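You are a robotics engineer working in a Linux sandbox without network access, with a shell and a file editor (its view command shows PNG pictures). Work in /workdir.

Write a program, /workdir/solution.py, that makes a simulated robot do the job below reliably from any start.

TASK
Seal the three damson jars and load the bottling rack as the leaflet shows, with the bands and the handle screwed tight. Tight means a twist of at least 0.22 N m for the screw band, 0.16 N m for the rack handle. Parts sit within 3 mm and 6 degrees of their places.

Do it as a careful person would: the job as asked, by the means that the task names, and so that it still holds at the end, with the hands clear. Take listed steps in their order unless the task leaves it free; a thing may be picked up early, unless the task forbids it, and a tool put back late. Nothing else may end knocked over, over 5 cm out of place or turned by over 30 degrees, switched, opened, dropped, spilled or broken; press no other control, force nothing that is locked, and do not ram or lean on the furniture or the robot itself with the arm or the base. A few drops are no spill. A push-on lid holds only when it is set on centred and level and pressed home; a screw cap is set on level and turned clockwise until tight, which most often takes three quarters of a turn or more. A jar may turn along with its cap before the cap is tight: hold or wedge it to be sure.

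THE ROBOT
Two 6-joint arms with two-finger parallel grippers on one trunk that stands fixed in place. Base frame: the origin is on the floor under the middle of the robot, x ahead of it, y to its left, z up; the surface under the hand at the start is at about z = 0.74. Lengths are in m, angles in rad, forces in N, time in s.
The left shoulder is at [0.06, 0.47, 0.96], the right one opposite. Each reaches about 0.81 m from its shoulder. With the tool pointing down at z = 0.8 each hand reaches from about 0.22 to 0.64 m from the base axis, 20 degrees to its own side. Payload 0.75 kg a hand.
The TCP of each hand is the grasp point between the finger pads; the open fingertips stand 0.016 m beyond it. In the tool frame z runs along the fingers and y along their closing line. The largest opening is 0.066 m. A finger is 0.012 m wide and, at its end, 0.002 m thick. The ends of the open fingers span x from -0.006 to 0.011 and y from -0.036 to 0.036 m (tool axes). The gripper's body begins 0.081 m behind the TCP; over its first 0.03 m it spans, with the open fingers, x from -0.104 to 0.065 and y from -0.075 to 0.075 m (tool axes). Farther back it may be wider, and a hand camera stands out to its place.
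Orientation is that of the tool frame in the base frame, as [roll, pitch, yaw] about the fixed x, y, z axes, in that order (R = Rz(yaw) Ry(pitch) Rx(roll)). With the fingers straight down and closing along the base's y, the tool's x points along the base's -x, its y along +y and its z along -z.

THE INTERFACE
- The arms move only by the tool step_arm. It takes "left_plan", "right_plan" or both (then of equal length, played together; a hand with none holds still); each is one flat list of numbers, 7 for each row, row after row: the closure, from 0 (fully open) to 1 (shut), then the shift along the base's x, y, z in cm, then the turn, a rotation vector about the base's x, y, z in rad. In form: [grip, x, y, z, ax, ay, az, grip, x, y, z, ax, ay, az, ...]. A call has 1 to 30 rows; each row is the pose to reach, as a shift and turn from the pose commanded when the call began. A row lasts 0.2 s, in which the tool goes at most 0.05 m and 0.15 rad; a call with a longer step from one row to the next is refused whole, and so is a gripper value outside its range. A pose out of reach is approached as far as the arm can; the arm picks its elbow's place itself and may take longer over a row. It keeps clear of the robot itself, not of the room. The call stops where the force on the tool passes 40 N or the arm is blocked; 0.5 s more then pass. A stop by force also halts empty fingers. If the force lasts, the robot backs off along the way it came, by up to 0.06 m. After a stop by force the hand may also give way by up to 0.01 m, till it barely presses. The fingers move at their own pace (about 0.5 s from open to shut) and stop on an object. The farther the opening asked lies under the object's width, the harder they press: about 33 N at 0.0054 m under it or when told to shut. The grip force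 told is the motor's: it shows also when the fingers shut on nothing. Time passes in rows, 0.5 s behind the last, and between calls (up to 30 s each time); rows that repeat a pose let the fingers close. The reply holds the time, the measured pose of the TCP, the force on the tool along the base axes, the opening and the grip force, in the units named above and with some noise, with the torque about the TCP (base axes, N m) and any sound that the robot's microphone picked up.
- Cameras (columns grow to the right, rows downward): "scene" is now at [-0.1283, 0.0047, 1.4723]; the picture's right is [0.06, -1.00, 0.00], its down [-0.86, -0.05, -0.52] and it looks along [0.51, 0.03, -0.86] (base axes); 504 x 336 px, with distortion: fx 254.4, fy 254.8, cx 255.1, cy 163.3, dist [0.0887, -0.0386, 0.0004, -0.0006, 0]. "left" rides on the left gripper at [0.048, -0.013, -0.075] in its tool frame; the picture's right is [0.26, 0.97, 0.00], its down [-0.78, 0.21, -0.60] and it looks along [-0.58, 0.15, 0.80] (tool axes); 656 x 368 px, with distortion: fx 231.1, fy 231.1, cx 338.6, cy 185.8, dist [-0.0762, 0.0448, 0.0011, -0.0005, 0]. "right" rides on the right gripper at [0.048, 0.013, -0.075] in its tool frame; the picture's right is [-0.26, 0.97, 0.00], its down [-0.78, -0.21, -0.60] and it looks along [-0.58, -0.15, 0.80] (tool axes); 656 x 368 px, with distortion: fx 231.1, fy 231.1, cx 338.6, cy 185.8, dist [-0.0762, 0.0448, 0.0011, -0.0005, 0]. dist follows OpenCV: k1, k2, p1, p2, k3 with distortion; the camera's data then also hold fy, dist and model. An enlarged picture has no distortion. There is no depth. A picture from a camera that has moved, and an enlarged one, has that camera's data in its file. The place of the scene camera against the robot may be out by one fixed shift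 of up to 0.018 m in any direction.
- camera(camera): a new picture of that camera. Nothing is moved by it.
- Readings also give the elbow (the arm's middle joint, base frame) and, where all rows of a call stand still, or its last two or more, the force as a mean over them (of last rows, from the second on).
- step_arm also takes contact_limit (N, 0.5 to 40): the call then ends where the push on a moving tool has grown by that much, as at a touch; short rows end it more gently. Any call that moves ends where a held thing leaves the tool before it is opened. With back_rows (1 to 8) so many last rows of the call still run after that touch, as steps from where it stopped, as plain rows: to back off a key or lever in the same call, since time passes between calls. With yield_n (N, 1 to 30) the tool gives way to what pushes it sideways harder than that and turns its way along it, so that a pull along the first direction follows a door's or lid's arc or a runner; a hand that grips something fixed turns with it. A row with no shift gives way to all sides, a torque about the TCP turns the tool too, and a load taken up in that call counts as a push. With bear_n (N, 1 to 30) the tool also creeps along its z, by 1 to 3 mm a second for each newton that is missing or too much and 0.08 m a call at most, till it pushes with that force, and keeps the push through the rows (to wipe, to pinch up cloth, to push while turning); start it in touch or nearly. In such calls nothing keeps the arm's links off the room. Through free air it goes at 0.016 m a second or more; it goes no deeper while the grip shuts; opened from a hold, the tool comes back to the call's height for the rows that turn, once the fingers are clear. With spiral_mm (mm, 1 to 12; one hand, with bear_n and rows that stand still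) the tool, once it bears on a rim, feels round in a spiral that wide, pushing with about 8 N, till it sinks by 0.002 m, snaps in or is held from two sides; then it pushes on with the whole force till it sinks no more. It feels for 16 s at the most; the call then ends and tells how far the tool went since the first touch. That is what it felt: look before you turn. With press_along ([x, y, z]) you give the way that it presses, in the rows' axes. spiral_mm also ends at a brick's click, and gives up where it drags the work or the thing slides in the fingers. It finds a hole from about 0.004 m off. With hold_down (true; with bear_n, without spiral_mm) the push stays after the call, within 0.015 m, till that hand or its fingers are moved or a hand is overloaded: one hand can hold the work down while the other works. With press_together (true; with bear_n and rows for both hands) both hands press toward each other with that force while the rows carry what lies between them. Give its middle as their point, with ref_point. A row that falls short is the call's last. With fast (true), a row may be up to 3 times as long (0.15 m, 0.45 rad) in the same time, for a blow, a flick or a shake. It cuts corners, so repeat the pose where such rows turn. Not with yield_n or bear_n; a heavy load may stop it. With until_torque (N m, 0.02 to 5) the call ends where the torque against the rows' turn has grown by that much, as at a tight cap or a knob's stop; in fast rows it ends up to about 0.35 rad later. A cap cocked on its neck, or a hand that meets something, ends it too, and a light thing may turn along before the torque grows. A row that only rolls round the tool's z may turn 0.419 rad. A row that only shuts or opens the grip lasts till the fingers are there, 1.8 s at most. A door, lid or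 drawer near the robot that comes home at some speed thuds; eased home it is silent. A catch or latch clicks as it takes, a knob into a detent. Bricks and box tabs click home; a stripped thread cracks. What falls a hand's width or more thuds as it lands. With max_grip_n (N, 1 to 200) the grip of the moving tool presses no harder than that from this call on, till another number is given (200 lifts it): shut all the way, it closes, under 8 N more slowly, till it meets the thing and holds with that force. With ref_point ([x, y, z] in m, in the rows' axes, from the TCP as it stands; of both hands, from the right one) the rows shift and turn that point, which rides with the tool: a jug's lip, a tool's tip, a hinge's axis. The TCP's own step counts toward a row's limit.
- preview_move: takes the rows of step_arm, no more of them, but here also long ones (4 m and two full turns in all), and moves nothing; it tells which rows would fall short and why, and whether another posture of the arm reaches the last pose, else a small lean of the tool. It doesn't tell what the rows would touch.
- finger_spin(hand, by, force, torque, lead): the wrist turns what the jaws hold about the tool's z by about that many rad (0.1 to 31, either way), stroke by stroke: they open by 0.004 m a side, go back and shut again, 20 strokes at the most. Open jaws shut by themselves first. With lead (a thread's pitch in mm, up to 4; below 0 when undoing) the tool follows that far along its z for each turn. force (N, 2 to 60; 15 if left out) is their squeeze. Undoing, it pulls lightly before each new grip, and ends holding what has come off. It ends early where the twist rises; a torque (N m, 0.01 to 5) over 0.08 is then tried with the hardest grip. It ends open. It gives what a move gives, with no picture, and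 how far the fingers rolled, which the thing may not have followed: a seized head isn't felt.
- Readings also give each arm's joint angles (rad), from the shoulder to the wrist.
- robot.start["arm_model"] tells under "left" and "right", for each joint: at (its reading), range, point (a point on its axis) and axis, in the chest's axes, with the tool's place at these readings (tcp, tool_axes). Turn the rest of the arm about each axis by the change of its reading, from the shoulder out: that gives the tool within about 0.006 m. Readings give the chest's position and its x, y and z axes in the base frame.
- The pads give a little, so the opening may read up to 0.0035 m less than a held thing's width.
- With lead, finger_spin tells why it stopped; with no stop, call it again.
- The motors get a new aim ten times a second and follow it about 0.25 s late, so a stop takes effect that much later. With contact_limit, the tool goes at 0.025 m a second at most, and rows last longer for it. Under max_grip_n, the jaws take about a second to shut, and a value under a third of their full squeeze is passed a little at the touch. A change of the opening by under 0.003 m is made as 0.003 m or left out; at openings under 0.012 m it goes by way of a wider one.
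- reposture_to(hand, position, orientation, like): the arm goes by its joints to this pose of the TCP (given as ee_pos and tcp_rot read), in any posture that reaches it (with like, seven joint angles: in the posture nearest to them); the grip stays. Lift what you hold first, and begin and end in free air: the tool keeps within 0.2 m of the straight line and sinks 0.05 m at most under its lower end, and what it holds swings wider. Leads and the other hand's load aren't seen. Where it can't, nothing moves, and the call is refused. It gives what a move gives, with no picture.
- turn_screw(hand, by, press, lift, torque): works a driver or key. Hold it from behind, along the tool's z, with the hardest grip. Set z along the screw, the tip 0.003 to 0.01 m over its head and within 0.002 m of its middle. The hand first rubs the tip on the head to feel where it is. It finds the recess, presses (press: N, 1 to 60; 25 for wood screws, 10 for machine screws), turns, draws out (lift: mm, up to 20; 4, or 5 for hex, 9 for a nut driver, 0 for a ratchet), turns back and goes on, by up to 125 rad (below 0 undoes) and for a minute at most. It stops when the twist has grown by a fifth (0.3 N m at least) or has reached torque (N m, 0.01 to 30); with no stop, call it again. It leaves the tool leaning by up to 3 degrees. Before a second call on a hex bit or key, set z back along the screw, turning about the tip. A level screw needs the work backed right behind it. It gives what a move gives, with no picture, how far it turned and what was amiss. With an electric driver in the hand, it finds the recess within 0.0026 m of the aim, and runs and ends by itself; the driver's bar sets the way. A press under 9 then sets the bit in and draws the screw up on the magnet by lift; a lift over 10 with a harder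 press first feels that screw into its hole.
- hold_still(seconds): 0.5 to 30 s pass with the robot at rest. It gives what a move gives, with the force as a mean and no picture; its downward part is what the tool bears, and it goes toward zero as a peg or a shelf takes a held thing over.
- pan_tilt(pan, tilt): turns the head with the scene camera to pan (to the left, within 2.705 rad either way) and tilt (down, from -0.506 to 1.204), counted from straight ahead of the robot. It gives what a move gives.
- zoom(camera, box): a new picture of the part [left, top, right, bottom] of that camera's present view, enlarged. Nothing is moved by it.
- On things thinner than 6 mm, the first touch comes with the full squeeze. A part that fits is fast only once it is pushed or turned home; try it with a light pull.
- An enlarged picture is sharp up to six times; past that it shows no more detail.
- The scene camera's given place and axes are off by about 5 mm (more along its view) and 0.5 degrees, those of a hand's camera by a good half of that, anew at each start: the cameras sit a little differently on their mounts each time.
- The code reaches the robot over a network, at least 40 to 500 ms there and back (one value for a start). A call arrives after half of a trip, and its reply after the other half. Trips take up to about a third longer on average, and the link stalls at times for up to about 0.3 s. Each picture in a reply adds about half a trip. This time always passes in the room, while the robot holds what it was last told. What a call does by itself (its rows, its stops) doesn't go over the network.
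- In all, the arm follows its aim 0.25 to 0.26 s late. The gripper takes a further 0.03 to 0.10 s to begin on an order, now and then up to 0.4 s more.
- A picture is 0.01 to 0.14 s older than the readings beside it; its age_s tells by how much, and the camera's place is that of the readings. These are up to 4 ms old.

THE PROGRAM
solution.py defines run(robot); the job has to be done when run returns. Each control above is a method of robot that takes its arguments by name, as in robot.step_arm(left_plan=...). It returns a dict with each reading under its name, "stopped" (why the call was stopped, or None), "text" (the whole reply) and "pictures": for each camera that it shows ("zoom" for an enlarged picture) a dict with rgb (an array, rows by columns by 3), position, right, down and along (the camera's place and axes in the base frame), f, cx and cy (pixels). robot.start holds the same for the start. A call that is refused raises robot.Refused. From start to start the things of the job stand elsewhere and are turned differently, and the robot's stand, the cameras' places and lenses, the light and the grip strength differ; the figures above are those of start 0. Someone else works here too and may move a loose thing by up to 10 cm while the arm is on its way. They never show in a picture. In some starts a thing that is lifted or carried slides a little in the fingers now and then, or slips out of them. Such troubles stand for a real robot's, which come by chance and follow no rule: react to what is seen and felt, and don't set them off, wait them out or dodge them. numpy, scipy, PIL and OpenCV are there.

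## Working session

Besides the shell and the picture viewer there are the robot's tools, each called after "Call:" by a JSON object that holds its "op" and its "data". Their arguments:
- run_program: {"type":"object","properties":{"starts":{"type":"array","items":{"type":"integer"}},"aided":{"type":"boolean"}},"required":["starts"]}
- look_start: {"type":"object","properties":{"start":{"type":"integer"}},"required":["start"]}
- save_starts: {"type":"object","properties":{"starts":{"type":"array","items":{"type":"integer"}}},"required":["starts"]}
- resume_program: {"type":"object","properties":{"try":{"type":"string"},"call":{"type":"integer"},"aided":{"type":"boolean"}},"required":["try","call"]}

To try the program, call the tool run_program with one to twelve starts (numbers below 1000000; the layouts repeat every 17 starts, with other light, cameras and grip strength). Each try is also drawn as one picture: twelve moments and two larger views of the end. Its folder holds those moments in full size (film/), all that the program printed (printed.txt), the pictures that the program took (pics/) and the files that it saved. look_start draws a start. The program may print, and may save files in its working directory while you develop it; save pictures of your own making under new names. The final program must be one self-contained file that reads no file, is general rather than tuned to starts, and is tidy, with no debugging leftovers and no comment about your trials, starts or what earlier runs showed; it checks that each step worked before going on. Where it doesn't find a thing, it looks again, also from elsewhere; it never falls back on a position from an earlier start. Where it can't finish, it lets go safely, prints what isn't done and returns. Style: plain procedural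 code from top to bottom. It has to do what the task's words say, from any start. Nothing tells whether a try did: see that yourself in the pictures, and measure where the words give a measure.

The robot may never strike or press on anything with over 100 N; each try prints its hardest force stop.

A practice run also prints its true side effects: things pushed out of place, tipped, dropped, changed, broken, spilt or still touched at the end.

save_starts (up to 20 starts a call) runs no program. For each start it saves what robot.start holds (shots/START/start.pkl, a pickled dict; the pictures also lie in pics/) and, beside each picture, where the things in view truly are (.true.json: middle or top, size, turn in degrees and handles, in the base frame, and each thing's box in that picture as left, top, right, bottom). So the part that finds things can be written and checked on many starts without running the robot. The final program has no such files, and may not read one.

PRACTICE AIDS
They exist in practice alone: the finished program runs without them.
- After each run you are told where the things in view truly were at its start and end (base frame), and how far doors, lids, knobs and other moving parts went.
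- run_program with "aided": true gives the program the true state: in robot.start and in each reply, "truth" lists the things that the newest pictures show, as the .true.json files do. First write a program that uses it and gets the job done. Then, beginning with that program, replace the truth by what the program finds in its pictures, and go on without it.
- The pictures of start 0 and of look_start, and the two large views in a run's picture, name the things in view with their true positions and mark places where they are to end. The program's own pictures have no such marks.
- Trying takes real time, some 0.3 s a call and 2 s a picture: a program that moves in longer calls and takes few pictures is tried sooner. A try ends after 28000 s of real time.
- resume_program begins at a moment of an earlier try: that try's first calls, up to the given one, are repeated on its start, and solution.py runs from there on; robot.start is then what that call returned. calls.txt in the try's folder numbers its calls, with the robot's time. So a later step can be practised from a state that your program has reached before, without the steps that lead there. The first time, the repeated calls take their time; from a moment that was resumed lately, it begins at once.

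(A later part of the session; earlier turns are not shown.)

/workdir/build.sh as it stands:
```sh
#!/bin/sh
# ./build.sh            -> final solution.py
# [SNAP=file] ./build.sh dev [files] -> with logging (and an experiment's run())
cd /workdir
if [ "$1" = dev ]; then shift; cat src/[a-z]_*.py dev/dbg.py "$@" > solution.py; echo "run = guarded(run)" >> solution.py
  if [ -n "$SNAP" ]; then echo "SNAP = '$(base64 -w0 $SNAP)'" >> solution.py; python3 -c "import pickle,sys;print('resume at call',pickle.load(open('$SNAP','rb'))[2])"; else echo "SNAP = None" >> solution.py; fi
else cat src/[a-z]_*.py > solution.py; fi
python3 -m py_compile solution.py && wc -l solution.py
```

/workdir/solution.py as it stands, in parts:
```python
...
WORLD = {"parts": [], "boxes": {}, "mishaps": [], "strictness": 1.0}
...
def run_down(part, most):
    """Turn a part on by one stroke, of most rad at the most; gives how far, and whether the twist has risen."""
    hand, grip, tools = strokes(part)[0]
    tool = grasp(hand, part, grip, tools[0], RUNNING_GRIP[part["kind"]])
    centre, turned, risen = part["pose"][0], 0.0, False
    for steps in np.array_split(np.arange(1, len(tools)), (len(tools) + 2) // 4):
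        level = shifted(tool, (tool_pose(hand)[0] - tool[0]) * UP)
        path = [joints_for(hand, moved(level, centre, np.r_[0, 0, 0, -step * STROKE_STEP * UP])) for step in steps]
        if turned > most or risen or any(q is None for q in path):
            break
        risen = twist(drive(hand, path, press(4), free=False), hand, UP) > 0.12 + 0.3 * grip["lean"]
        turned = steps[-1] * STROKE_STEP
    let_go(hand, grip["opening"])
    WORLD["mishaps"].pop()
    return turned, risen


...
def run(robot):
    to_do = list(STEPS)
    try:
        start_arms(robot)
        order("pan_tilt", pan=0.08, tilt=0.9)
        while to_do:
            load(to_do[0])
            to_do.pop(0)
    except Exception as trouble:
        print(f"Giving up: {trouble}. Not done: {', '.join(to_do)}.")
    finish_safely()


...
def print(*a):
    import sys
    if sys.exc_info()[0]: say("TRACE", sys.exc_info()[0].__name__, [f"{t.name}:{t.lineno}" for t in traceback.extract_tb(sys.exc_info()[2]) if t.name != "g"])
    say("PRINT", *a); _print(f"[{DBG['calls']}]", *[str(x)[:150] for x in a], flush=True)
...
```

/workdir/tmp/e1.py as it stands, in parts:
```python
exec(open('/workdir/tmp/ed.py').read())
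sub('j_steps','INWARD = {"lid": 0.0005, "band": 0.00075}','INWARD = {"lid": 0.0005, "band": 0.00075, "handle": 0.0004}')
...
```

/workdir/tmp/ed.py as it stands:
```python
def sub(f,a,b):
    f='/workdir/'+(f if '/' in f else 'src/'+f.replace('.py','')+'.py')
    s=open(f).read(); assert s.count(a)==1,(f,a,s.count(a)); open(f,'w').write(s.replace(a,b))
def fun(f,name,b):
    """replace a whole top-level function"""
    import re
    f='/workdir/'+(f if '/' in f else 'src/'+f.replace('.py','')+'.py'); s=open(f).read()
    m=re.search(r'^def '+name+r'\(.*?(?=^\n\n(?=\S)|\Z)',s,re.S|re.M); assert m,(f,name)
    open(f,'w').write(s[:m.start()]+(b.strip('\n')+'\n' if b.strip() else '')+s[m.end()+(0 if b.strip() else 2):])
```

```bash
cd /workdir && cat src/g_find.py
```

```text
# ---------------------------------------------------------------- finding things on the table

COUNT = {"jar": 3, "handle": 1, "band": 3, "lid": 3, "ring": 3, "thermometer": 1}
# What gives a part away: how high up its axis that lies (mm), its radius (mm), the least share of that disc that shows
# it, and how far (mm) the part may then be from there.
CLUE = {"rack": (20, 70, 0.05, 50), "jar": (46, 28, 0.2, 32), "handle": (115, 17, 0.4, 14), "band": (11, 28, 0.1, 24),
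        "lid": (5, 24, 0.15, 22), "ring": (1, 26, 0.05, 24), "thermometer": (70, 30, 0.04, 38)}
# The tilts (degrees) in which those may lie that do not simply stand.
TILTS = {"ring": (0, 15, 30, 45, 60, 75), "handle": (0, 70, 80, 90, 100, 110),
         "thermometer": (0, 55, 67, 78, 92, 106, 125, 145, 163, 180)}


def mask_robot(view):
    """Mask what the robot's deck and arms cover."""
    rows, cols = view["mask"].shape
    u, v = (np.arange(cols) - view["cx"]) / view["fx"], (np.arange(rows)[:, None] - view["cy"]) / view["fy"]
    eye, R = view["pose"]
    ahead, down = R[0, 0] * u + R[0, 1] * v + R[0, 2], -(R[2, 0] * u + R[2, 1] * v + R[2, 2])
    edge = DECK[0][0] + DECK[1] + 0.004
    for z in (edge[2], TABLE):
        view["mask"] |= (eye[0] - edge[0]) * down + (eye[2] - z) * ahead < 0
    mask = np.uint8(view["mask"])
    for hand in () if "tool" in view else SIDE:
        for *centre, radius in arm_spheres(hand, ARM[hand]["q"], tool_spheres(hand)):
            pixel = np.clip(project(view, centre), -9e3, 9e3).astype(int).tolist()
            cv2.circle(mask, pixel, int((1.2 * radius + 0.015) / pixel_size(view, np.array(centre))), 1, -1)
    view["mask"] = mask > 0


def colours(view):
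    """For each thing that has a colour of its own, where the view shows it; the table, cooler than wood, is the measure."""
    if "colours" not in view:
        pixels = project(view, table_grid(0.01))
        bare = in_view(dict(view, mask=view["mask"] | silhouette(view, others_than(), 0.003)), pixels)
        table = sample(view["log"], pixels)[bare if bare.sum() > 10 else in_view(view, pixels)]
        warmth = table[:, 0] - table[:, 2]
        table = np.median(table[np.abs(warmth - np.sort(warmth)[len(warmth) // 4]) < 0.1], axis=0)
        r, g, b = np.moveaxis(view["log"] - table, 2, 0)
        red, yellow, dark = r - g, g - b, r + g + b < -2.4
        view["colours"] = {"ring": (red > 0.45) & (yellow > 0.15), "band": (red < 0.35) & (yellow > 0.52),
                           "lid": (red < -0.12) & (red - 0.6 * yellow < -0.14) & ~dark,
                           "jar": dark & (red - yellow > 0.08) & (yellow < 0.1),
                           "handle": dark & (red - yellow < 0.08) & (yellow < 0.1),
                           "wood": (red > 0.1) & (red < 0.4) & (yellow > 0.16) & (yellow < 0.5)}
    return view["colours"]


def silhouette(view, parts, grow=0.0):
    """The pixels that the parts (kind and pose) cover, with a margin in m."""
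    mask = np.zeros(view["mask"].shape, np.uint8)
    circle = np.array([heading(a) for a in np.arange(16) * np.pi / 8])
    for kind, (p, R) in parts:
        for x, y, r_in, r_out, z0, z1, _ in SHAPE[kind]:
            rims = p + np.vstack([[x, y, z] + (r_out + grow) * circle for z in (z0 - grow, z1 + grow)]) @ R.T
            if ((rims - view["pose"][0]) @ view["pose"][1][:, 2]).min() > 0.02:
                cv2.fillConvexPoly(mask, cv2.convexHull(np.clip(project(view, rims), -9e3, 9e3).astype(np.int32)), 1)
    return mask > 0


def known(*kinds):
    return [(part["kind"], part["pose"]) for part in WORLD["parts"] if part["kind"] in kinds and not part.get("hand")]


def lattice(x, y, z):
    return np.stack(np.meshgrid(x, y, z), -1).reshape(-1, 3) / 1e3


def scan(view, evidence, on, off, yaws, ahead=0.0):
    """The place and turn on the table where a thing's points `on` see most evidence and `off` least, and how well."""
    points, weights = np.vstack([on, off]), np.r_[np.full(len(on), 1 / len(on)), np.full(len(off), -1 / len(off))]
    places = table_grid(0.01).reshape(-1, 3) + [ahead, 0, 0]
    for blur in (6, 2):
        image, tried = cv2.GaussianBlur(np.float32(evidence & ~view["mask"]), (0, 0), blur), []
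        for yaw in yaws:
            scores = sample(image, project(view, places[:, None] + points @ rz(yaw).T)) @ weights
            tried.append((scores.max(), yaw, places[scores.argmax()]))
        score, yaw, place = max(tried, key=lambda trial: trial[0])
        places = place + lattice(np.arange(-14, 15, 2), np.arange(-14, 15, 2), 0)
        yaws = yaw + np.radians(np.arange(-8, 8.1, 1))
    return (place, rz(yaw)), score


def boxes(pose, *spans):
    """Boxes (pose and half size) from their corners in mm in a thing's frame."""
    return [(compose(pose, (np.add(low, high) / 2e3, EYE)), np.subtract(high, low) / 2e3) for low, high in spans]


def mask_leaflet(view):
    """Mask the leaflet, whose drawings look like parts, but not the jars that stand in front of it."""
    for (p, R), half in WORLD["boxes"].get("leaflet", ())[:1]:
        face = p + (half + 0.004) * lattice(-1e3, [-1e3, 1e3], np.linspace(-1e3, 1e3, 9)) @ R.T
        face = face[(face - view["pose"][0]) @ view["pose"][1][:, 2] > 0.02]
        if len(face):
            hull = cv2.convexHull(np.clip(project(view, face), -9e3, 9e3).astype(np.int32))
            sheet = cv2.fillConvexPoly(np.zeros(view["mask"].shape, np.uint8), hull, 1) > 0
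            n = int(0.01 / pixel_size(view, p)) | 1
            dark = np.uint8(colours(view)["jar"] | colours(view)["handle"])
            blobs = cv2.connectedComponents(cv2.morphologyEx(dark, cv2.MORPH_OPEN, np.ones((n, n), np.uint8)))[1]
            standing = np.uint8(np.isin(blobs, blobs[~sheet & (blobs > 0)]))
            view["mask"] |= sheet & (cv2.dilate(standing, np.ones((3 * n, 3 * n), np.uint8)) == 0)


def find_leaflet(view):
    """The leaflet leans back from its lower edge and is known by its printed frames."""
    lean, across = ry(np.radians(28)), np.linspace(-190, 190, 14)
    on = np.vstack([lattice(0, across, [8, 99]), lattice(0, [-206, 0, 206], [25, 50, 75, 125])])
    off = np.vstack([lattice(0, across, -14), lattice(0, [-226, -180, -30, 30, 180, 226], [30, 55])])
    edges = np.linalg.norm(edge_field(view, None, 1.0), axis=2) > 0.2
    pose, score = scan(view, edges, on @ lean.T, off @ lean.T, np.radians(np.arange(-24, 25, 3)), 0.25)
    if score > 0.3:
        WORLD["boxes"]["leaflet"] = boxes((pose[0], pose[1] @ lean), ((-2, -212, 0), (12, 212, 300))) \
            + boxes(pose, ((60, -212, 0), (200, 212, 110)))


def find_stands(view):
    """The wooden rest of the rings, and the wooden block with its peg and its socket."""
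    wood = colours(view)["wood"] | colours(view)["ring"]
    for name, half, top, socket, others in (
            ("ring rest", 125, 10, np.zeros((0, 3)), [((-125, -12, 0), (125, 12, 18))]),
            ("peg block", 80, 20, lattice(50, [-5, 5], [55, 68]), [((39, -11, 0), (61, 11, 70)), ((-50, -5, 0), (-40, 5, 32))])):
        rims = [np.vstack([lattice(np.linspace(-half - out, half + out, 8), [-30 - out, 30 + out], [0, top]),
                           lattice([-half - out, half + out], [-10, 10], [0, top])]) for out in (-3, 4)]
        yaws = np.radians(np.arange(0, 360 if len(socket) else 180, 10))
        pose, score = scan(view, wood, np.vstack([rims[0], socket]), rims[1], yaws)
        if score > 0.25:
            WORLD["boxes"][name] = boxes(pose, ((-half, -30, 0), (half, 30, top)), *others)
            rim = project(view, pose[0] + rims[1] @ pose[1].T).astype(np.int32)
            wood = cv2.fillConvexPoly(np.uint8(wood), cv2.convexHull(rim), 0) > 0


def unexplained(view):
    """The view without the coloured things and the edges of all that is known: what is left is bare metal."""
    coloured = np.uint8(sum(colours(view)[kind] for kind in ("ring", "band", "lid", "wood")) > 0)
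    mask = cv2.erode(coloured, np.ones((5, 5), np.uint8))
    for kind, pose in known("rack", "lid", "ring"):
        for pixel in seen_edges(view, kind, pose, spacing=2.0)[1]:
            cv2.circle(mask, np.clip(pixel, -9e3, 9e3).astype(int).tolist(), 3, 1, -1)
    plain = {key: value for key, value in view.items() if isinstance(key, str)}
    return dict(plain, mask=view["mask"] | (mask > 0) | silhouette(view, known("jar", "handle", "band"), 0.002))


def clues(view, kind):
    """Places that look as if a part of this kind, not known yet, might be there; the best first."""
    along, radius, least, reach = np.array(CLUE[kind]) / [1e3, 1e3, 1, 1e3]
    if kind in colours(view):
        others = known("jar", "band", "handle") if kind == "handle" else known(kind)
        evidence = np.float32(colours(view)[kind] & ~silhouette(view, others, 0.004))
    else:
        evidence = np.linalg.norm(edge_field(view, None, 1.5), axis=2)
    grid = table_grid(0.002, min(along, radius))
    pixels = project(view, grid)
    share = cv2.GaussianBlur(sample(evidence, pixels) * in_view(view, pixels), (0, 0), 0.6 * radius / 0.002)
    places = []
    while share.max() > least and len(places) < (10 if kind in colours(view) else 24):
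        row, col = np.unravel_index(share.argmax(), share.shape)
        cv2.circle(share, (int(col), int(row)), int(max(1.2 * reach, 1.4 * radius) / 0.002), 0, -1)
        places.append(grid[row, col])
    return places


def attitudes(kind):
    """The turns of a part that are worth trying."""
    if kind == "rack":
        return [rz(a) for a in np.radians(np.arange(0, 120, 8))]
    step = np.radians(30 if kind == "ring" else 10)
    return [rz(a) @ ry(tilt) for tilt in np.radians(TILTS.get(kind, (0,)))
            for a in np.linspace(0, 2 * np.pi, max(1, round(2 * np.pi * np.sin(tilt) ** 0.5 / step - 0.2)), endpoint=False)]


def resting(kind, R):
    """The height of a part's foot when it rests on the table, turned by R."""
    return TABLE - min(z * R[2, 2] - r * norm(R[:2, 2]) for _, _, _, r, z0, z1, _ in SHAPE[kind] for z in (z0, z1))


def best_shift(views, kind, pose, shifts, stride, covers):
    """The best match (score, pose) of a part after one of the shifts, which are a stride (m) apart."""
    score = 0
    for view in views:
        pixels = max(1.0, stride / pixel_size(view, middle(kind, pose)))
        score += match_shifts(view, [(kind, pose)], shifts, float(f"{pixels:.1g}"), covers, 1.3 * max(pixels, 3.0))
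    return score.max() / len(views), shifted(pose, shifts[score.argmax()])


def hunt(views, kind, place, reach, lifts, covers):
    """Try a part in all attitudes round a place, this high (mm) over resting; gives the matches, the best first."""
    steps, found = np.linspace(-1e3 * reach, 1e3 * reach, 19), []
    shifts, ray = lattice(steps, steps, lifts), unit(place - views[0]["pose"][0])
    for R in attitudes(kind):
        clue = R[:, 2] * CLUE[kind][0] / 1e3
        foot = place + ray * (resting(kind, R) + clue[2] - place[2]) / ray[2] - clue
        score, pose = best_shift(views, kind, (foot, R), shifts, reach / 9, covers)
        found.append((score * (0.4 + norm(cross(ray, R[:, 2])) if kind == "thermometer" else 1), pose))
    return sorted(found, key=lambda match: -match[0])


def polish(views, kind, pose, reach, sway, covers):
    """Fit a part that may be off by reach (m) and may lean by sway (rad) in any direction."""
    while reach > 0.0012:
        steps, leans = np.linspace(-1e3 * reach, 1e3 * reach, 9), np.linspace(-1e3 * sway, 1e3 * sway, 5)
        poses = [moved(pose, middle(kind, pose), np.r_[0, 0, 0, pose[1] @ lean]) for lean in lattice(leans, leans, 0)]
        pose = max((best_shift(views, kind, pose, lattice(steps, steps, steps), reach / 4, covers) for pose in poses),
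                   key=lambda match: match[0])[1]
        reach, sway = 0.5 * reach, 0.5 * sway
    return align(views, [(kind, pose)], [0.003] * 3 + [0.05] * 3, 0.0, covers)


def quality(views, kind, fit, covers):
    """How convincing a fit is: the share of its edges that are found, less for the wrong colours inside them."""
    shares = []
    for view in views:
        inside = silhouette(view, [(kind, fit["pose"])]) & ~view["mask"]
        if kind in colours(view):
            inside &= ~silhouette(view, covers)
            shares.append(colours(view)[kind][inside].sum() / (inside.sum() + 1) / (0.2 if kind in ("ring", "handle") else 0.4))
        else:
            shares.append(1.25 - 2 * sum(colour[inside].sum() for colour in colours(view).values()) / (inside.sum() + 1))
    axis = fit["pose"][1][:, 2]
    if kind == "ring":
        facing = max(abs(unit(fit["centre"] - view["pose"][0]) @ axis) for view in views)
        shares = np.minimum(shares, min(facing / 0.3, 0.9 + 0.1 * axis[2] ** 8))
    return fit["good"] * min(1.0, np.mean(shares), fit["count"] / 40)


def candidates(view, kind):
    """Fits of a part to the view wherever it may be, the most convincing first."""
    covers = known("jar", "handle", "band", "thermometer") if kind in FLAT else known("jar")
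    searched = unexplained(view) if kind == "thermometer" else view
    matches = [match for place in clues(searched, kind)
               for match in hunt([searched], kind, place, CLUE[kind][3] / 1e3, [0.0], covers)[:3]]
    if kind not in colours(view):
        matches = sorted(matches, key=lambda match: -match[0])[:15]
    height, sway = (0.004, 0.1) if kind in TILTS else (0.012, 0.03) if kind == "rack" else (0.0003, 0.002)
    spread = [0.01, 0.01, height, sway, sway, 0.1]
    fits = [align([view], [(kind, pose)], spread, 0.0, covers, CLUE[kind][3] / 1e4) for _, pose in matches]
    for fit in fits:
        fit["quality"] = quality([view], kind, fit, covers)
    return sorted(fits, key=lambda fit: -fit["quality"])


def plumbed(kind, pose):
    """A jar that seems to lean a little stands upright."""
    return (middle(kind, pose) - HEIGHT[kind] / 2 * UP, EYE) if kind == "jar" and pose[1][2, 2] > 0.96 else pose


def inspect(part):
    """Look at a part that may lie in any way from two sides; tells whether it is there."""
    kind, views = part["kind"], []
    target = middle(kind, part["pose"])
    choices = [(hand, q, unit(camera_pose(hand, q)[0] - target)) for hand in SIDE if ARM[hand]["held"] is None
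               for q in viewpoints(hand, target, 0.25, 0.115)]
    for _ in range(2 if choices else 0):
        hand, q, way = min(choices, key=lambda c: posture_cost(c[1]) - 2 * c[2][2] - sum(
            6 * min(0.7, angle(c[2], view["pose"][0] - target)) + (view["hand"] == c[0]) for view in views))
        park(OTHER[hand])
        travel(hand, q)
        views.append(hand_view(hand, target + 1e3 * (HEIGHT[kind] / 2 + 0.04) * lattice([-1, 1], [-1, 1], 0)))
        mask_robot(views[-1])
    if not views:
        return False
    covers = [(other, pose) for other, pose in others_than(part) if other != "ring"]
    clue = part["pose"][0] + part["pose"][1][:, 2] * CLUE[kind][0] / 1e3
    poses = [part["pose"]] + [pose for _, pose in hunt(views, kind, clue, 0.027, np.arange(0, 41, 4), covers)[:4]]
    fits = [polish(views, kind, pose, 0.007, 0.3 if kind in FLAT else 0.12, covers) for pose in poses]
    score, fit = max(((quality(views, kind, fit, covers), fit) for fit in fits), key=lambda pair: pair[0])
    part["pose"] = plumbed(kind, fit["pose"])
    return score > WORLD["strictness"] * (0.3 if kind in ("jar", "band") else 0.4)


def missing(kind):
    return COUNT[kind] - sum(part["kind"] == kind for part in WORLD["parts"])


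def laid_flat(view, pose):
    """A level ring lies on its rest or else on the table, which settles how far along the line of sight it is."""
    ray = pose[0] - view["pose"][0]
    high, low = (pose[0] + ray * (TABLE + z - pose[0][2]) / ray[2] for z in (0.018, 0.0))
    return high if gap_to_boxes(np.r_[high, 0][None], "ring rest") < 0.012 else low, EYE


def at_open_seat(view, kind, centre):
    """Whether what the view shows at this point may rather be a part that sits in a place thought to be empty."""
    eye = view["pose"][0]
    return any(norm(cross(unit(centre - eye), middle(kind, seat_of(kind, place)) - eye)) < 0.025 for place in open_places(kind))


def gather(view, wary):
    """Add the missing parts that this view shows; when wary, even those that should simply stand are inspected."""
    for kind in [kind for kind in COUNT if missing(kind)]:
        tried = [middle(kind, pose) for _, pose in known(kind)]
        for fit in candidates(view, kind):
            new = all(norm(fit["centre"] - centre) > 1.4 * RADIUS[kind] for centre in tried)
            likely = fit["quality"] > WORLD["strictness"] * (0.5 if kind in ("ring", "thermometer") else 0.33)
            if missing(kind) and new and likely and not at_open_seat(view, kind, fit["centre"]):
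                part = {"kind": kind, "pose": fit["pose"]}
                WORLD["parts"].append(part)
                tried.append(fit["centre"])
                if kind == "ring" and abs(fit["pose"][1][2, 2]) > 0.995 and not wary:
                    part["pose"] = laid_flat(view, fit["pose"])
                elif (wary or kind in TILTS) and not inspect(part):
                    forget(part)


def sweep():
    """Views from the hands over all of the table, beginning where the robot's deck hides it from the head."""
    for x in (0.27, 0.44, 0.61):
        for hand, y in (("left", 0.5), ("left", 0.22), ("right", -0.08), ("right", -0.38)):
            target = np.array([x, y, TABLE])
            choices = viewpoints(hand, target, 0.32, 0.15, 400)
            if choices:
                park(OTHER[hand])
                travel(hand, min(choices, key=lambda q: norm(turn_of(tool_pose(hand, q)[1] @ DOWN.T) * [1, 0.6, 1.5])))
                view = hand_view(hand, target + lattice([-100, 100], [-150, 150], 0))
                mask_robot(view)
                mask_leaflet(view)
                yield view


def table_view():
    view = scene_view()
    view["pose"] = compose(WORLD.get("head error", (np.zeros(3), EYE)), view["pose"])
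    mask_robot(view)
    WORLD["boxes"].pop("leaflet", None)
    find_leaflet(view)
    mask_leaflet(view)
    return view


def find_rack(view):
    """The rack's pose, from this view or else from the hands."""
    for view in itertools.chain([view], sweep()):
        fits = candidates(view, "rack")
        if fits and fits[0]["quality"] > (0.4 if "rack" in WORLD else 0.5):
            return levelled(fits[0]["pose"])
    raise RuntimeError("the rack is not found")


def get_bearings():
    """Find the rack, and by it learn the errors of both arms and of the head's camera."""
    WORLD["parts"], sightings = [], []
    WORLD["rack"] = rack = {"kind": "rack", "pose": find_rack(table_view()), "done": True}
    WORLD["parts"].append(rack)
    for hand in SIDE:
        calibrate_arm(hand, sightings)
    view = scene_view()
    mask_robot(view)
    fit = align([view], [("rack", rack["pose"])], [0.015] * 3 + [0.009] * 3, 0.04, reach=0.003)
    if fit["good"] < 0.5:
        raise RuntimeError("the head does not see the rack where the hands did")
    WORLD["head error"] = compose(rack["pose"], invert(fit["pose"]))


def gone(view, part):
    """Whether a loose part is plainly no longer where it was."""
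    kind, covers = part["kind"], others_than(part)
    shown = in_view(view, seen_edges(view, kind, part["pose"], covers)[1]).sum()
    fit = align([view], [(kind, part["pose"])], [0.005, 0.005, 0.0003] + [0.01] * 3, 0.008, covers)
    seen = quality([view], kind, fit, covers) > 0.35 and norm(fit["motion"][:3]) < 0.009
    return not seen and shown > 0.6 * len(seen_edges(view, kind, part["pose"])[1])


def survey(wary):
    """See from the head where the rack is, which parts have gone and where the missing ones are; gives that view."""
    view, rack = table_view(), WORLD["rack"]
    move_rack(levelled(rack["pose"]))
    fit = align([view], [("rack", rack["pose"])], [0.005, 0.005, 0.001, 0.002, 0.002, 0.03], 0.015, others_than(rack))
    if fit["good"] < 0.45:
        p, R = find_rack(view)
        move_rack((p, max((R @ rz(k * 2 * np.pi / 3) for k in range(3)), key=lambda R: R[:, 0] @ rack["pose"][1][:, 0])))
    elif norm(fit["motion"][:2]) > 0.003:
        move_rack(levelled(fit["pose"]))
    find_stands(view)
    for part in loose():
        if at_open_seat(view, part["kind"], middle(part["kind"], part["pose"])) or gone(view, part):
            forget(part)
    gather(view, wary)
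    return view


def search_table(wary):
    """Look with the hands for the parts that are still missing, and note how far the table is known to reach.

    After a search in vain, the next one settles for poorer matches.
    """
    for view in sweep() if any(missing(kind) for kind in COUNT) else ():
        gather(view, wary)
        if not any(missing(kind) for kind in COUNT):
            break
    WORLD["strictness"] = max(0.5, 0.8 * WORLD["strictness"]) if any(missing(kind) for kind in COUNT) else 1.0
    feet = [middle(*part) for part in others_than()] + [box[0][0] for spans in WORLD["boxes"].values() for box in spans]
    WORLD["table"] = cv2.convexHull(np.float32([*WORLD.get("table", ()), *np.array(feet)[:, :2]])).reshape(-1, 2)
```

```bash
cd /workdir && cat > tmp/e2.py <<'E'
exec(open('/workdir/tmp/ed.py').read())
sub('j_steps','''    WORLD["mishaps"].pop()
    return hand if most > least else None''','''    WORLD["mishaps"].pop()
    part["twist"] = most
    return hand if most > least else None''')
sub('k_main','''            to_do.pop(0)
''','''            to_do.pop(0)
        twists = [f"{part['kind']} {part['twist']:.2f}" for part in WORLD["parts"] if part.get("tight")]
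        print(f"The rack is loaded. Twists felt (N m): {', '.join(twists)}.")
''')
E
python3 tmp/e2.py && ./build.sh && awk 'length>130' solution.py | wc -l && grep -n -i "dbg\|debug\|truth\|pickle\|open(\|trial\b\|start [0-9]\|run [0-9]" solution.py | cut -c1-140; mkdir -p bak/12 && cp -r src dev solution.py bak/12/
python3 - <<'E'
import ast,builtins,re
src=open('/workdir/solution.py').read(); T=ast.parse(src)
defs={n.name for n in T.body if isinstance(n,ast.FunctionDef)}|{t.id for n in T.body if isinstance(n,ast.Assign) for x in n.targets for t in ast.walk(x) if isinstance(t,ast.Name)}
print('unused',[d for d in defs if len(re.findall(r'\b'+d+r'\b',src))<2])
stored={n.id for n in ast.walk(T) if isinstance(n,ast.Name) and not isinstance(n.ctx,ast.Load)}|{a.arg for n in ast.walk(T) if isinstance(n,ast.arguments) for a in n.args+n.kwonlyargs+[x for x in (n.vararg,n.kwarg) if x]}|{n.name for n in ast.walk(T) if isinstance(n,(ast.FunctionDef,ast.ExceptHandler))}
print('undefined',{n.id for n in ast.walk(T) if isinstance(n,ast.Name)}-stored-set(dir(builtins))-{'np','cv2','itertools','Rotation','least_squares'})
E
```

```text
2423 solution.py
0
415:        trial = np.r_[motion[:3], turn_of(turn(roll * (UP if spread[3] < spread[5] else ray)) @ turn(motion[3:]))]
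416:        score = match_shifts(view, [(kind, moved(pose, centre, trial)) for kind, pose in parts], grid, stride, covers)
420:            peaks.append((score[i], trial + np.r_[grid[i], 0, 0, 0]))
1155:        score, yaw, place = max(tried, key=lambda trial: trial[0])
1914:            trial = moved(pose, p + R @ part["hold"]["pad"], np.r_[0, 0, 0, swung * R[:, 1]])
1915:            fit = align([view], [(kind, trial)], [0.003] * 3 + [0.06] * 3, 0.007, covers, 0.002)
unused []
undefined set()
```

Call:
{"op": "run_program", "data": {"starts": [204,205,206,207,208,209,210,218], "aided": false}}

```text
start 204: the program ran to its end; ended at 2424 s after 1323 calls; force stops 0; side effects: none; picture: runs/043_start204/film.png
truly, at the start (base frame, m): bottling rack middle [0.381, 0.033, 0.757], turned -87.0 degrees; damson jar middle [0.3, 0.225, 0.786], turned -71.0 degrees; rubber ring middle [0.44, -0.219, 0.759], turned -88.0 degrees; glass lid middle [0.327, -0.197, 0.745], turned 22.0 degrees; damson jar middle [0.549, -0.091, 0.786], turned -30.0 degrees; rubber ring middle [0.444, -0.304, 0.759], turned -88.0 degrees; glass lid middle [0.308, -0.326, 0.745], turned -113.0 degrees; damson jar middle [0.463, 0.206, 0.786], turned 41.0 degrees; rubber ring middle [0.446, -0.389, 0.759], turned -88.0 degrees; glass lid middle [0.637, -0.36, 0.745], turned 142.0 degrees; bottling thermometer middle [0.285, -0.191, 0.757], turned 74.0 degrees; screw band middle [0.449, 0.353, 0.751], turned -97.0 degrees; screw band middle [0.578, 0.275, 0.751], turned 77.0 degrees; screw band middle [0.578, 0.089, 0.751], turned -175.0 degrees; rack handle middle [0.362, -0.271, 0.756], turned 177.0 degrees; ring rest middle [0.443, -0.304, 0.749], turned -88.0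 degrees
truly, at the end (base frame, m): bottling rack middle [0.361, 0.028, 0.757], turned -91.0 degrees; damson jar middle [0.33, 0.085, 0.79], turned 79.0 degrees; rubber ring middle [0.326, -0.03, 0.829], turned -159.0 degrees; glass lid middle [0.4, 0.021, 0.84], turned -111.0 degrees; damson jar middle [0.326, -0.03, 0.79], turned -169.0 degrees; rubber ring middle [0.402, 0.022, 0.834], turned 178.0 degrees; glass lid middle [0.326, -0.03, 0.836], turned -67.0 degrees; damson jar middle [0.416, 0.024, 0.798], turned 46.0 degrees; rubber ring middle [0.329, 0.085, 0.829], turned -171.0 degrees; glass lid middle [0.329, 0.085, 0.836], turned -15.0 degrees; bottling thermometer middle [0.348, -0.319, 0.753], turned -138.0 degrees; screw band middle [0.33, 0.085, 0.831], turned 20.0 degrees; screw band middle [0.326, -0.03, 0.831], turned 106.0 degrees; screw band middle [0.401, 0.022, 0.836], turned 36.0 degrees; rack handle middle [0.528, -0.061, 0.756], turned 136.0 degrees; ring rest middle [0.443, -0.304, 0.749], turned -88.0 degrees
Trying again: the jar is not where it was.
Trying again: the left arm was stopped: stopped in row 7 (left hand): the held thing left the tool; the commanded pose is now the measured one.
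Trying again: the band is not where it was.
Trying again: no band is found.
Trying again: no band is found.
Trying again: no band is found.
Trying again: no band is found.
Trying again: no band is found.
Trying again: no band is found.
Trying again: no band is found.
Trying again: no band is found.
Giving up: no band is found. Not done: band, handle, thermometer.

start 205: the program ran to its end; ended at 2686 s after 1215 calls; force stops 0; side effects: none; picture: runs/043_start205/film.png
truly, at the start (base frame, m): bottling rack middle [0.444, -0.022, 0.757], turned -94.0 degrees; damson jar middle [0.405, 0.176, 0.786], turned -22.0 degrees; rubber ring middle [0.461, -0.271, 0.759], turned -80.0 degrees; glass lid middle [0.365, -0.521, 0.745], turned 113.0 degrees; damson jar middle [0.618, -0.049, 0.786], turned 34.0 degrees; rubber ring middle [0.475, -0.355, 0.759], turned -81.0 degrees; glass lid middle [0.32, -0.217, 0.745], turned 130.0 degrees; damson jar middle [0.504, 0.227, 0.786], turned -133.0 degrees; rubber ring middle [0.491, -0.437, 0.759], turned -77.0 degrees; glass lid middle [0.326, -0.366, 0.745], turned 92.0 degrees; bottling thermometer middle [0.374, -0.377, 0.752], turned -57.0 degrees; screw band middle [0.301, 0.446, 0.751], turned -70.0 degrees; screw band middle [0.374, 0.282, 0.751], turned 77.0 degrees; screw band middle [0.606, 0.241, 0.751], turned 137.0 degrees; rack handle middle [0.57, -0.43, 0.756], turned 35.0 degrees; ring rest middle [0.475, -0.355, 0.749], turned -80.0 degrees
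truly, at the end (base frame, m): bottling rack middle [0.441, -0.023, 0.757], turned -95.0 degrees; damson jar middle [0.507, -0.03, 0.79], turned 57.0 degrees; glass lid middle [0.413, 0.036, 0.836], turned 89.0 degrees; damson jar middle [0.403, -0.076, 0.79], turned -144.0 degrees; glass lid middle [0.403, -0.077, 0.836], turned 177.0 degrees; damson jar middle [0.413, 0.036, 0.79], turned 12.0 degrees; glass lid middle [0.507, -0.03, 0.836], turned 167.0 degrees; bottling thermometer middle [0.441, -0.023, 0.859], turned 123.0 degrees; screw band middle [0.413, 0.036, 0.831], turned -175.0 degrees; screw band middle [0.507, -0.03, 0.831], turned 11.0 degrees; screw band middle [0.403, -0.076, 0.831], turned 139.0 degrees; rack handle middle [0.441, -0.023, 0.828], turned 119.0 degrees; ring rest middle [0.475, -0.355, 0.749], turned -80.0 degrees; peg block middle [0.575, -0.287, 0.775], turned -80.0 degrees
The rack is loaded. Twists felt (N m): handle 0.35, band 0.56, band 0.60, band 0.49.

start 206: the program ran to its end; ended at 2135 s after 1149 calls; force stops 0; side effects: none; picture: runs/043_start206/film.png
truly, at the start (base frame, m): bottling rack middle [0.42, 0.093, 0.757], turned 69.0 degrees; damson jar middle [0.42, 0.501, 0.786], turned -88.0 degrees; rubber ring middle [0.498, -0.141, 0.759], turned -90.0 degrees; glass lid middle [0.403, -0.407, 0.745], turned -18.0 degrees; damson jar middle [0.613, 0.006, 0.786], turned 137.0 degrees; rubber ring middle [0.498, -0.226, 0.759], turned -90.0 degrees; glass lid middle [0.356, -0.185, 0.745], turned 112.0 degrees; damson jar middle [0.402, 0.323, 0.786], turned 2.0 degrees; rubber ring middle [0.498, -0.311, 0.759], turned -90.0 degrees; glass lid middle [0.69, -0.333, 0.745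], turned 59.0 degrees; bottling thermometer middle [0.403, -0.117, 0.789], turned 177.0 degrees; screw band middle [0.326, 0.439, 0.751], turned -93.0 degrees; screw band middle [0.669, 0.386, 0.751], turned -111.0 degrees; screw band middle [0.542, 0.313, 0.751], turned -23.0 degrees; rack handle middle [0.431, -0.152, 0.756], turned -28.0 degrees; ring rest middle [0.498, -0.226, 0.749], turned -90.0 degrees
truly, at the end (base frame, m): bottling rack middle [0.417, 0.099, 0.757], turned 68.0 degrees; damson jar middle [0.357, 0.123, 0.79], turned 18.0 degrees; rubber ring middle [0.469, 0.139, 0.829], turned 72.0 degrees; glass lid middle [0.469, 0.139, 0.836], turned -160.0 degrees; damson jar middle [0.469, 0.139, 0.79], turned -76.0 degrees; rubber ring middle [0.427, 0.034, 0.829], turned -150.0 degrees; glass lid middle [0.427, 0.033, 0.836], turned 156.0 degrees; damson jar middle [0.426, 0.033, 0.79], turned 33.0 degrees; rubber ring middle [0.357, 0.123, 0.829], turned -169.0 degrees; glass lid middle [0.358, 0.124, 0.836], turned -57.0 degrees; bottling thermometer middle [0.418, 0.098, 0.859], turned 93.0 degrees; screw band middle [0.357, 0.123, 0.831], turned -71.0 degrees; screw band middle [0.426, 0.033, 0.831], turned 72.0 degrees; screw band middle [0.469, 0.139, 0.831], turned 26.0 degrees; rack handle middle [0.417, 0.099, 0.828], turned -13.0 degrees; ring rest middle [0.498, -0.227, 0.749], turned -90.0 degrees
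Trying again: the jar is not where it was.
The rack is loaded. Twists felt (N m): handle 0.38, band 0.57, band 0.48, band 0.47.

start 207: the program ran to its end; ended at 2163 s after 1178 calls; force stops 0; side effects: none; picture: runs/043_start207/film.png
truly, at the start (base frame, m): bottling rack middle [0.497, 0.093, 0.757], turned -91.0 degrees; damson jar middle [0.426, 0.261, 0.786], turned 64.0 degrees; rubber ring middle [0.499, -0.113, 0.759], turned -81.0 degrees; glass lid middle [0.414, -0.112, 0.745], turned -163.0 degrees; damson jar middle [0.616, 0.269, 0.786], turned 88.0 degrees; rubber ring middle [0.513, -0.197, 0.759], turned -81.0 degrees; glass lid middle [0.372, -0.206, 0.745], turned 165.0 degrees; damson jar middle [0.541, 0.559, 0.786], turned -156.0 degrees; rubber ring middle [0.525, -0.283, 0.759], turned -86.0 degrees; glass lid middle [0.359, -0.293, 0.745], turned -27.0 degrees; bottling thermometer middle [0.556, 0.085, 0.793], turned -138.0 degrees; screw band middle [0.394, 0.515, 0.751], turned 92.0 degrees; screw band middle [0.695, 0.484, 0.751], turned 11.0 degrees; screw band middle [0.373, 0.393, 0.751], turned -65.0 degrees; rack handle middle [0.438, -0.334, 0.756], turned 19.0 degrees; ring rest middle [0.513, -0.197, 0.749], turned -81.0 degrees
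truly, at the end (base frame, m): bottling rack middle [0.497, 0.093, 0.757], turned -91.0 degrees; damson jar middle [0.466, 0.15, 0.79], turned -122.0 degrees; glass lid middle [0.563, 0.093, 0.836], turned 30.0 degrees; damson jar middle [0.563, 0.092, 0.79], turned -104.0 degrees; glass lid middle [0.466, 0.15, 0.836], turned -13.0 degrees; damson jar middle [0.463, 0.038, 0.79], turned 13.0 degrees; glass lid middle [0.463, 0.038, 0.836], turned -103.0 degrees; bottling thermometer middle [0.498, 0.092, 0.859], turned 16.0 degrees; screw band middle [0.466, 0.15, 0.831], turned -147.0 degrees; screw band middle [0.463, 0.038, 0.831], turned 39.0 degrees; screw band middle [0.563, 0.092, 0.831], turned 98.0 degrees; rack handle middle [0.497, 0.093, 0.828], turned -137.0 degrees
The rack is loaded. Twists felt (N m): handle 0.37, band 0.43, band 0.43, band 0.50.

start 208: the program ran to its end; ended at 2448 s after 1175 calls; force stops 0; side effects: none; picture: runs/043_start208/film.png
truly, at the start (base frame, m): bottling rack middle [0.308, 0.125, 0.757], turned -89.0 degrees; damson jar middle [0.234, 0.395, 0.786], turned -18.0 degrees; rubber ring middle [0.357, -0.051, 0.759], turned -92.0 degrees; glass lid middle [0.467, 0.032, 0.745], turned -79.0 degrees; damson jar middle [0.535, 0.28, 0.786], turned -166.0 degrees; rubber ring middle [0.354, -0.136, 0.759], turned -92.0 degrees; glass lid middle [0.26, -0.182, 0.745], turned 77.0 degrees; damson jar middle [0.501, 0.438, 0.786], turned 82.0 degrees; rubber ring middle [0.351, -0.221, 0.759], turned -92.0 degrees; glass lid middle [0.342, -0.348, 0.745], turned 8.0 degrees; bottling thermometer middle [0.513, 0.082, 0.753], turned 36.0 degrees; screw band middle [0.423, 0.336, 0.751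], turned 137.0 degrees; screw band middle [0.357, 0.501, 0.751], turned -81.0 degrees; screw band middle [0.315, 0.623, 0.751], turned 89.0 degrees; rack handle middle [0.325, -0.164, 0.764], turned 34.0 degrees; ring rest middle [0.354, -0.136, 0.749], turned -92.0 degrees
truly, at the end (base frame, m): bottling rack middle [0.307, 0.128, 0.757], turned -90.0 degrees; damson jar middle [0.274, 0.072, 0.79], turned 109.0 degrees; rubber ring middle [0.372, 0.128, 0.829], turned 79.0 degrees; glass lid middle [0.273, 0.185, 0.836], turned -14.0 degrees; damson jar middle [0.372, 0.129, 0.79], turned -9.0 degrees; rubber ring middle [0.273, 0.072, 0.829], turned 20.0 degrees; glass lid middle [0.274, 0.071, 0.836], turned 156.0 degrees; damson jar middle [0.273, 0.185, 0.79], turned -142.0 degrees; rubber ring middle [0.273, 0.185, 0.829], turned 40.0 degrees; glass lid middle [0.372, 0.128, 0.836], turned -35.0 degrees; bottling thermometer middle [0.307, 0.129, 0.859], turned -8.0 degrees; screw band middle [0.372, 0.129, 0.831], turned 177.0 degrees; screw band middle [0.273, 0.185, 0.831], turned -42.0 degrees; screw band middle [0.274, 0.072, 0.831], turned 61.0 degrees; rack handle middle [0.307, 0.128, 0.828], turned 51.0 degrees
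Trying again: the left arm was stopped: stopped in row 6 (left hand): the held thing left the tool; the commanded pose is now the measured one.
The rack is loaded. Twists felt (N m): handle 0.39, band 0.47, band 0.44, band 0.48.

start 209: the program ran to its end; ended at 2159 s after 1085 calls; force stops 0; side effects: none; picture: runs/043_start209/film.png
truly, at the start (base frame, m): bottling rack middle [0.38, 0.111, 0.757], turned 3.0 degrees; damson jar middle [0.324, 0.297, 0.786], turned -104.0 degrees; rubber ring middle [0.451, -0.161, 0.759], turned -82.0 degrees; glass lid middle [0.581, 0.18, 0.745], turned 84.0 degrees; damson jar middle [0.548, 0.062, 0.786], turned 120.0 degrees; rubber ring middle [0.526, -0.232, 0.763], turned -2.0 degrees; glass lid middle [0.306, -0.091, 0.745], turned 70.0 degrees; damson jar middle [0.45, 0.516, 0.786], turned -170.0 degrees; rubber ring middle [0.474, -0.329, 0.759], turned -82.0 degrees; glass lid middle [0.338, -0.34, 0.745], turned -70.0 degrees; bottling thermometer middle [0.537, -0.176, 0.752], turned -16.0 degrees; screw band middle [0.543, 0.27, 0.751], turned 93.0 degrees; screw band middle [0.355, 0.417, 0.751], turned -2.0 degrees; screw band middle [0.464, 0.374, 0.751], turned -82.0 degrees; rack handle middle [0.542, -0.06, 0.756], turned -85.0 degrees; ring rest middle [0.462, -0.245, 0.749], turned -82.0 degrees
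truly, at the end (base frame, m): bottling rack middle [0.379, 0.112, 0.757], turned 2.0 degrees; damson jar middle [0.324, 0.078, 0.79], turned 23.0 degrees; glass lid middle [0.378, 0.179, 0.836], turned -141.0 degrees; damson jar middle [0.437, 0.082, 0.79], turned 42.0 degrees; glass lid middle [0.437, 0.082, 0.836], turned 36.0 degrees; damson jar middle [0.377, 0.179, 0.79], turned -50.0 degrees; glass lid middle [0.324, 0.078, 0.836], turned 17.0 degrees; bottling thermometer middle [0.379, 0.113, 0.859], turned 110.0 degrees; screw band middle [0.437, 0.082, 0.831], turned -85.0 degrees; screw band middle [0.377, 0.179, 0.831], turned 27.0 degrees; screw band middle [0.324, 0.078, 0.831], turned -68.0 degrees; rack handle middle [0.379, 0.112, 0.828], turned -104.0 degrees; ring rest middle [0.462, -0.245, 0.749], turned -82.0 degrees
Trying again: the lid is not where it was.
The rack is loaded. Twists felt (N m): handle 0.42, band 0.45, band 0.43, band 0.46.

start 210: the program ran to its end; ended at 1825 s after 972 calls; force stops 0; side effects: none; picture: runs/043_start210/film.png
truly, at the start (base frame, m): bottling rack middle [0.4, 0.04, 0.757], turned -90.0 degrees; damson jar middle [0.383, 0.217, 0.786], turned 174.0 degrees; rubber ring middle [0.425, -0.165, 0.759], turned -90.0 degrees; glass lid middle [0.336, -0.108, 0.745], turned -93.0 degrees; damson jar middle [0.463, 0.194, 0.786], turned -1.0 degrees; rubber ring middle [0.425, -0.25, 0.761], turned -92.0 degrees; glass lid middle [0.317, -0.191, 0.745], turned -154.0 degrees; damson jar middle [0.563, 0.087, 0.786], turned -42.0 degrees; rubber ring middle [0.425, -0.335, 0.759], turned -90.0 degrees; glass lid middle [0.547, -0.373, 0.745], turned -175.0 degrees;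 bottling thermometer middle [0.429, -0.25, 0.765], turned 104.0 degrees; screw band middle [0.414, 0.381, 0.751], turned 6.0 degrees; screw band middle [0.533, 0.383, 0.751], turned 87.0 degrees; screw band middle [0.248, 0.245, 0.751], turned 0.0 degrees; rack handle middle [0.561, -0.219, 0.768], turned -100.0 degrees; ring rest middle [0.425, -0.25, 0.749], turned -90.0 degrees
truly, at the end (base frame, m): bottling rack middle [0.392, 0.046, 0.757], turned -91.0 degrees; damson jar middle [0.36, 0.103, 0.79], turned -30.0 degrees; rubber ring middle [0.357, -0.01, 0.829], turned 62.0 degrees; glass lid middle [0.36, 0.103, 0.836], turned 2.0 degrees; damson jar middle [0.357, -0.011, 0.79], turned 91.0 degrees; rubber ring middle [0.46, 0.047, 0.829], turned -164.0 degrees; glass lid middle [0.459, 0.047, 0.836], turned -72.0 degrees; damson jar middle [0.459, 0.047, 0.79], turned 132.0 degrees; rubber ring middle [0.359, 0.104, 0.829], turned -163.0 degrees; glass lid middle [0.357, -0.01, 0.836], turned 18.0 degrees; bottling thermometer middle [0.392, 0.047, 0.859], turned -153.0 degrees; screw band middle [0.36, 0.103, 0.831], turned 40.0 degrees; screw band middle [0.357, -0.011, 0.831], turned 75.0 degrees; screw band middle [0.459, 0.047, 0.831], turned -178.0 degrees; rack handle middle [0.392, 0.046, 0.828], turned -162.0 degrees; ring rest middle [0.425, -0.25, 0.749], turned -90.0 degrees
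Trying again: the band is not where it was.
The rack is loaded. Twists felt (N m): handle 0.42, band 0.47, band 0.42, band 0.47.

start 218: the program ran to its end; ended at 2244 s after 1248 calls; force stops 0; side effects: none; picture: runs/043_start218/film.png
truly, at the start (base frame, m): bottling rack middle [0.466, 0.039, 0.757], turned -83.0 degrees; damson jar middle [0.312, 0.31, 0.786], turned -163.0 degrees; rubber ring middle [0.511, -0.185, 0.767], turned -85.0 degrees; glass lid middle [0.322, -0.189, 0.745], turned -115.0 degrees; damson jar middle [0.632, 0.32, 0.786], turned 24.0 degrees; rubber ring middle [0.462, -0.274, 0.759], turned -93.0 degrees; glass lid middle [0.575, -0.37, 0.745], turned 40.0 degrees; damson jar middle [0.462, 0.231, 0.786], turned 89.0 degrees; rubber ring middle [0.458, -0.358, 0.759], turned -93.0 degrees; glass lid middle [0.337, -0.322, 0.745], turned -119.0 degrees; bottling thermometer middle [0.533, -0.189, 0.789], turned 29.0 degrees; screw band middle [0.504, 0.53, 0.751], turned -128.0 degrees; screw band middle [0.397, 0.427, 0.751], turned -173.0 degrees; screw band middle [0.648, 0.063, 0.751], turned 153.0 degrees; rack handle middle [0.316, -0.296, 0.756], turned -69.0 degrees; ring rest middle [0.462, -0.274, 0.749], turned -93.0 degrees
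truly, at the end (base frame, m): bottling rack middle [0.465, 0.041, 0.757], turned -84.0 degrees; damson jar middle [0.531, 0.048, 0.79], turned -69.0 degrees; glass lid middle [0.426, 0.095, 0.836], turned 170.0 degrees; damson jar middle [0.439, -0.019, 0.79], turned 178.0 degrees; glass lid middle [0.439, -0.02, 0.836], turned -108.0 degrees; damson jar middle [0.426, 0.095, 0.79], turned -136.0 degrees; glass lid middle [0.531, 0.048, 0.836], turned -10.0 degrees; bottling thermometer middle [0.465, 0.042, 0.859], turned -4.0 degrees; screw band middle [0.426, 0.095, 0.831], turned 169.0 degrees; screw band middle [0.531, 0.048, 0.831], turned 110.0 degrees; screw band middle [0.439, -0.019, 0.831], turned 43.0 degrees; rack handle middle [0.465, 0.041, 0.828], turned -29.0 degrees; ring rest middle [0.462, -0.274, 0.749], turned -93.0 degrees
Trying again: the left arm was stopped: out of reach.
Trying again: the jaws have missed the ring.
Trying again: the right arm was stopped: stopped in row 7 (right hand): the held thing left the tool; the commanded pose is now the measured one.
Trying again: the thermometer is not where it was.
The rack is loaded. Twists felt (N m): handle 0.39, band 0.45, band 0.48, band 0.47.
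```

View /workdir/runs/043_start204/film.png

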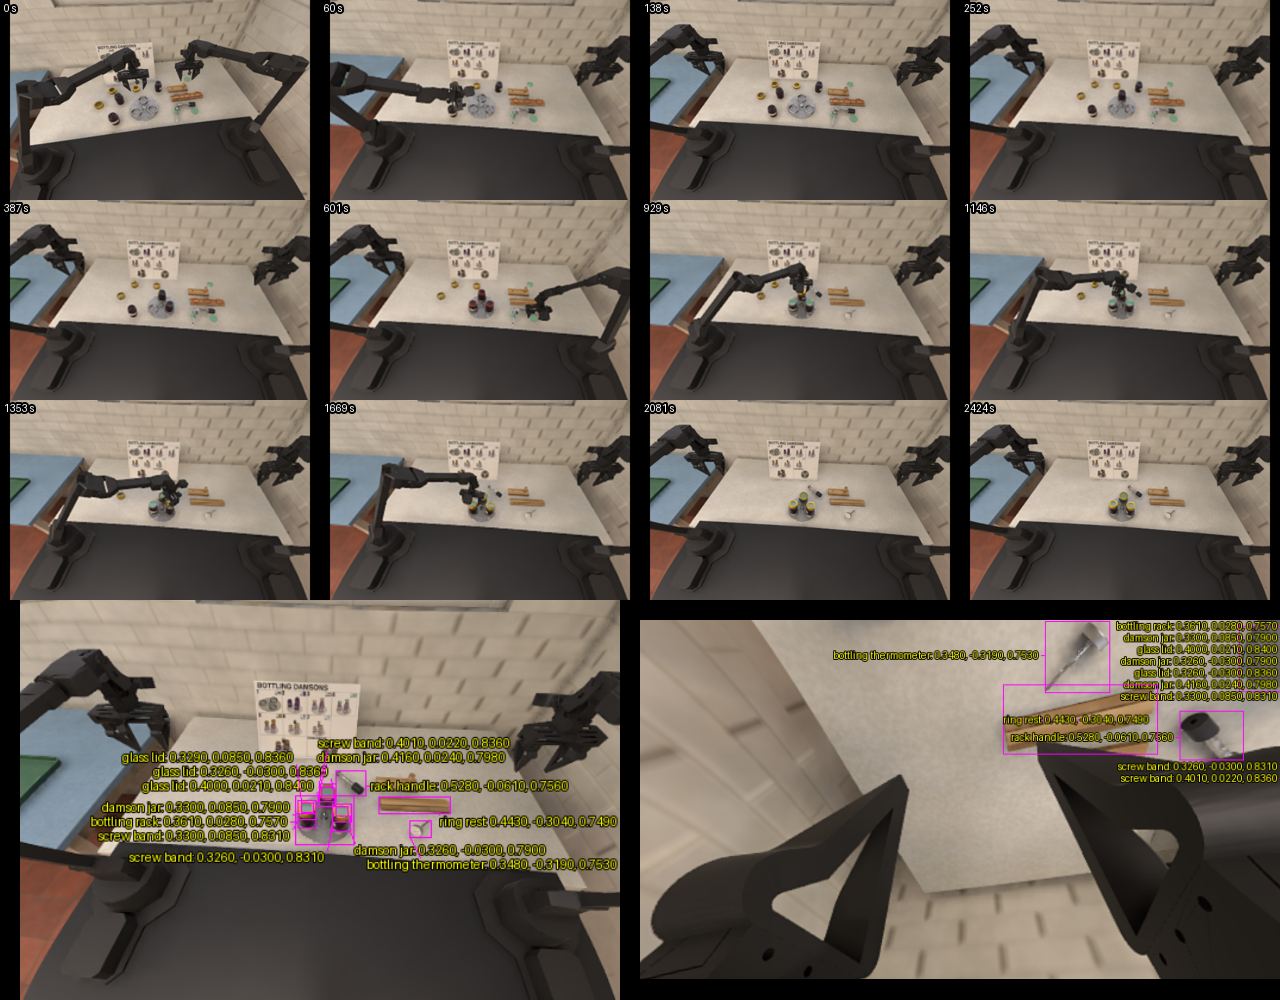

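```bash
cd /workdir; ls runs/043_start204 runs/043_start204/film; ls runs/043_start204/pics | wc -l; ls runs/043_start204/pics | tail -5; head -5 runs/043_start204/calls.txt | cut -c1-200; grep -c . runs/043_start204/calls.txt; grep -n "pan_tilt\|camera" runs/043_start204/calls.txt | grep scene | grep -v zoom | cut -c1-120
```

```text
runs/043_start204:
calls.txt
film
film.png
pics
printed.txt
solution.py

runs/043_start204/film:
00_0s.png
01_60s.png
02_138s.png
03_252s.png
04_387s.png
05_601s.png
06_929s.png
07_1146s.png
08_1353s.png
09_1669s.png
10_2081s.png
11_2424s.png
926
997_zoom.png
998_zoom.json
998_zoom.png
999_zoom.json
999_zoom.png
1 0.8 s reposture_to
2 1.6 s reposture_to
3 2.8 s pan_tilt
4 8.9 s step_arm
5 11.9 s step_arm
1323
```

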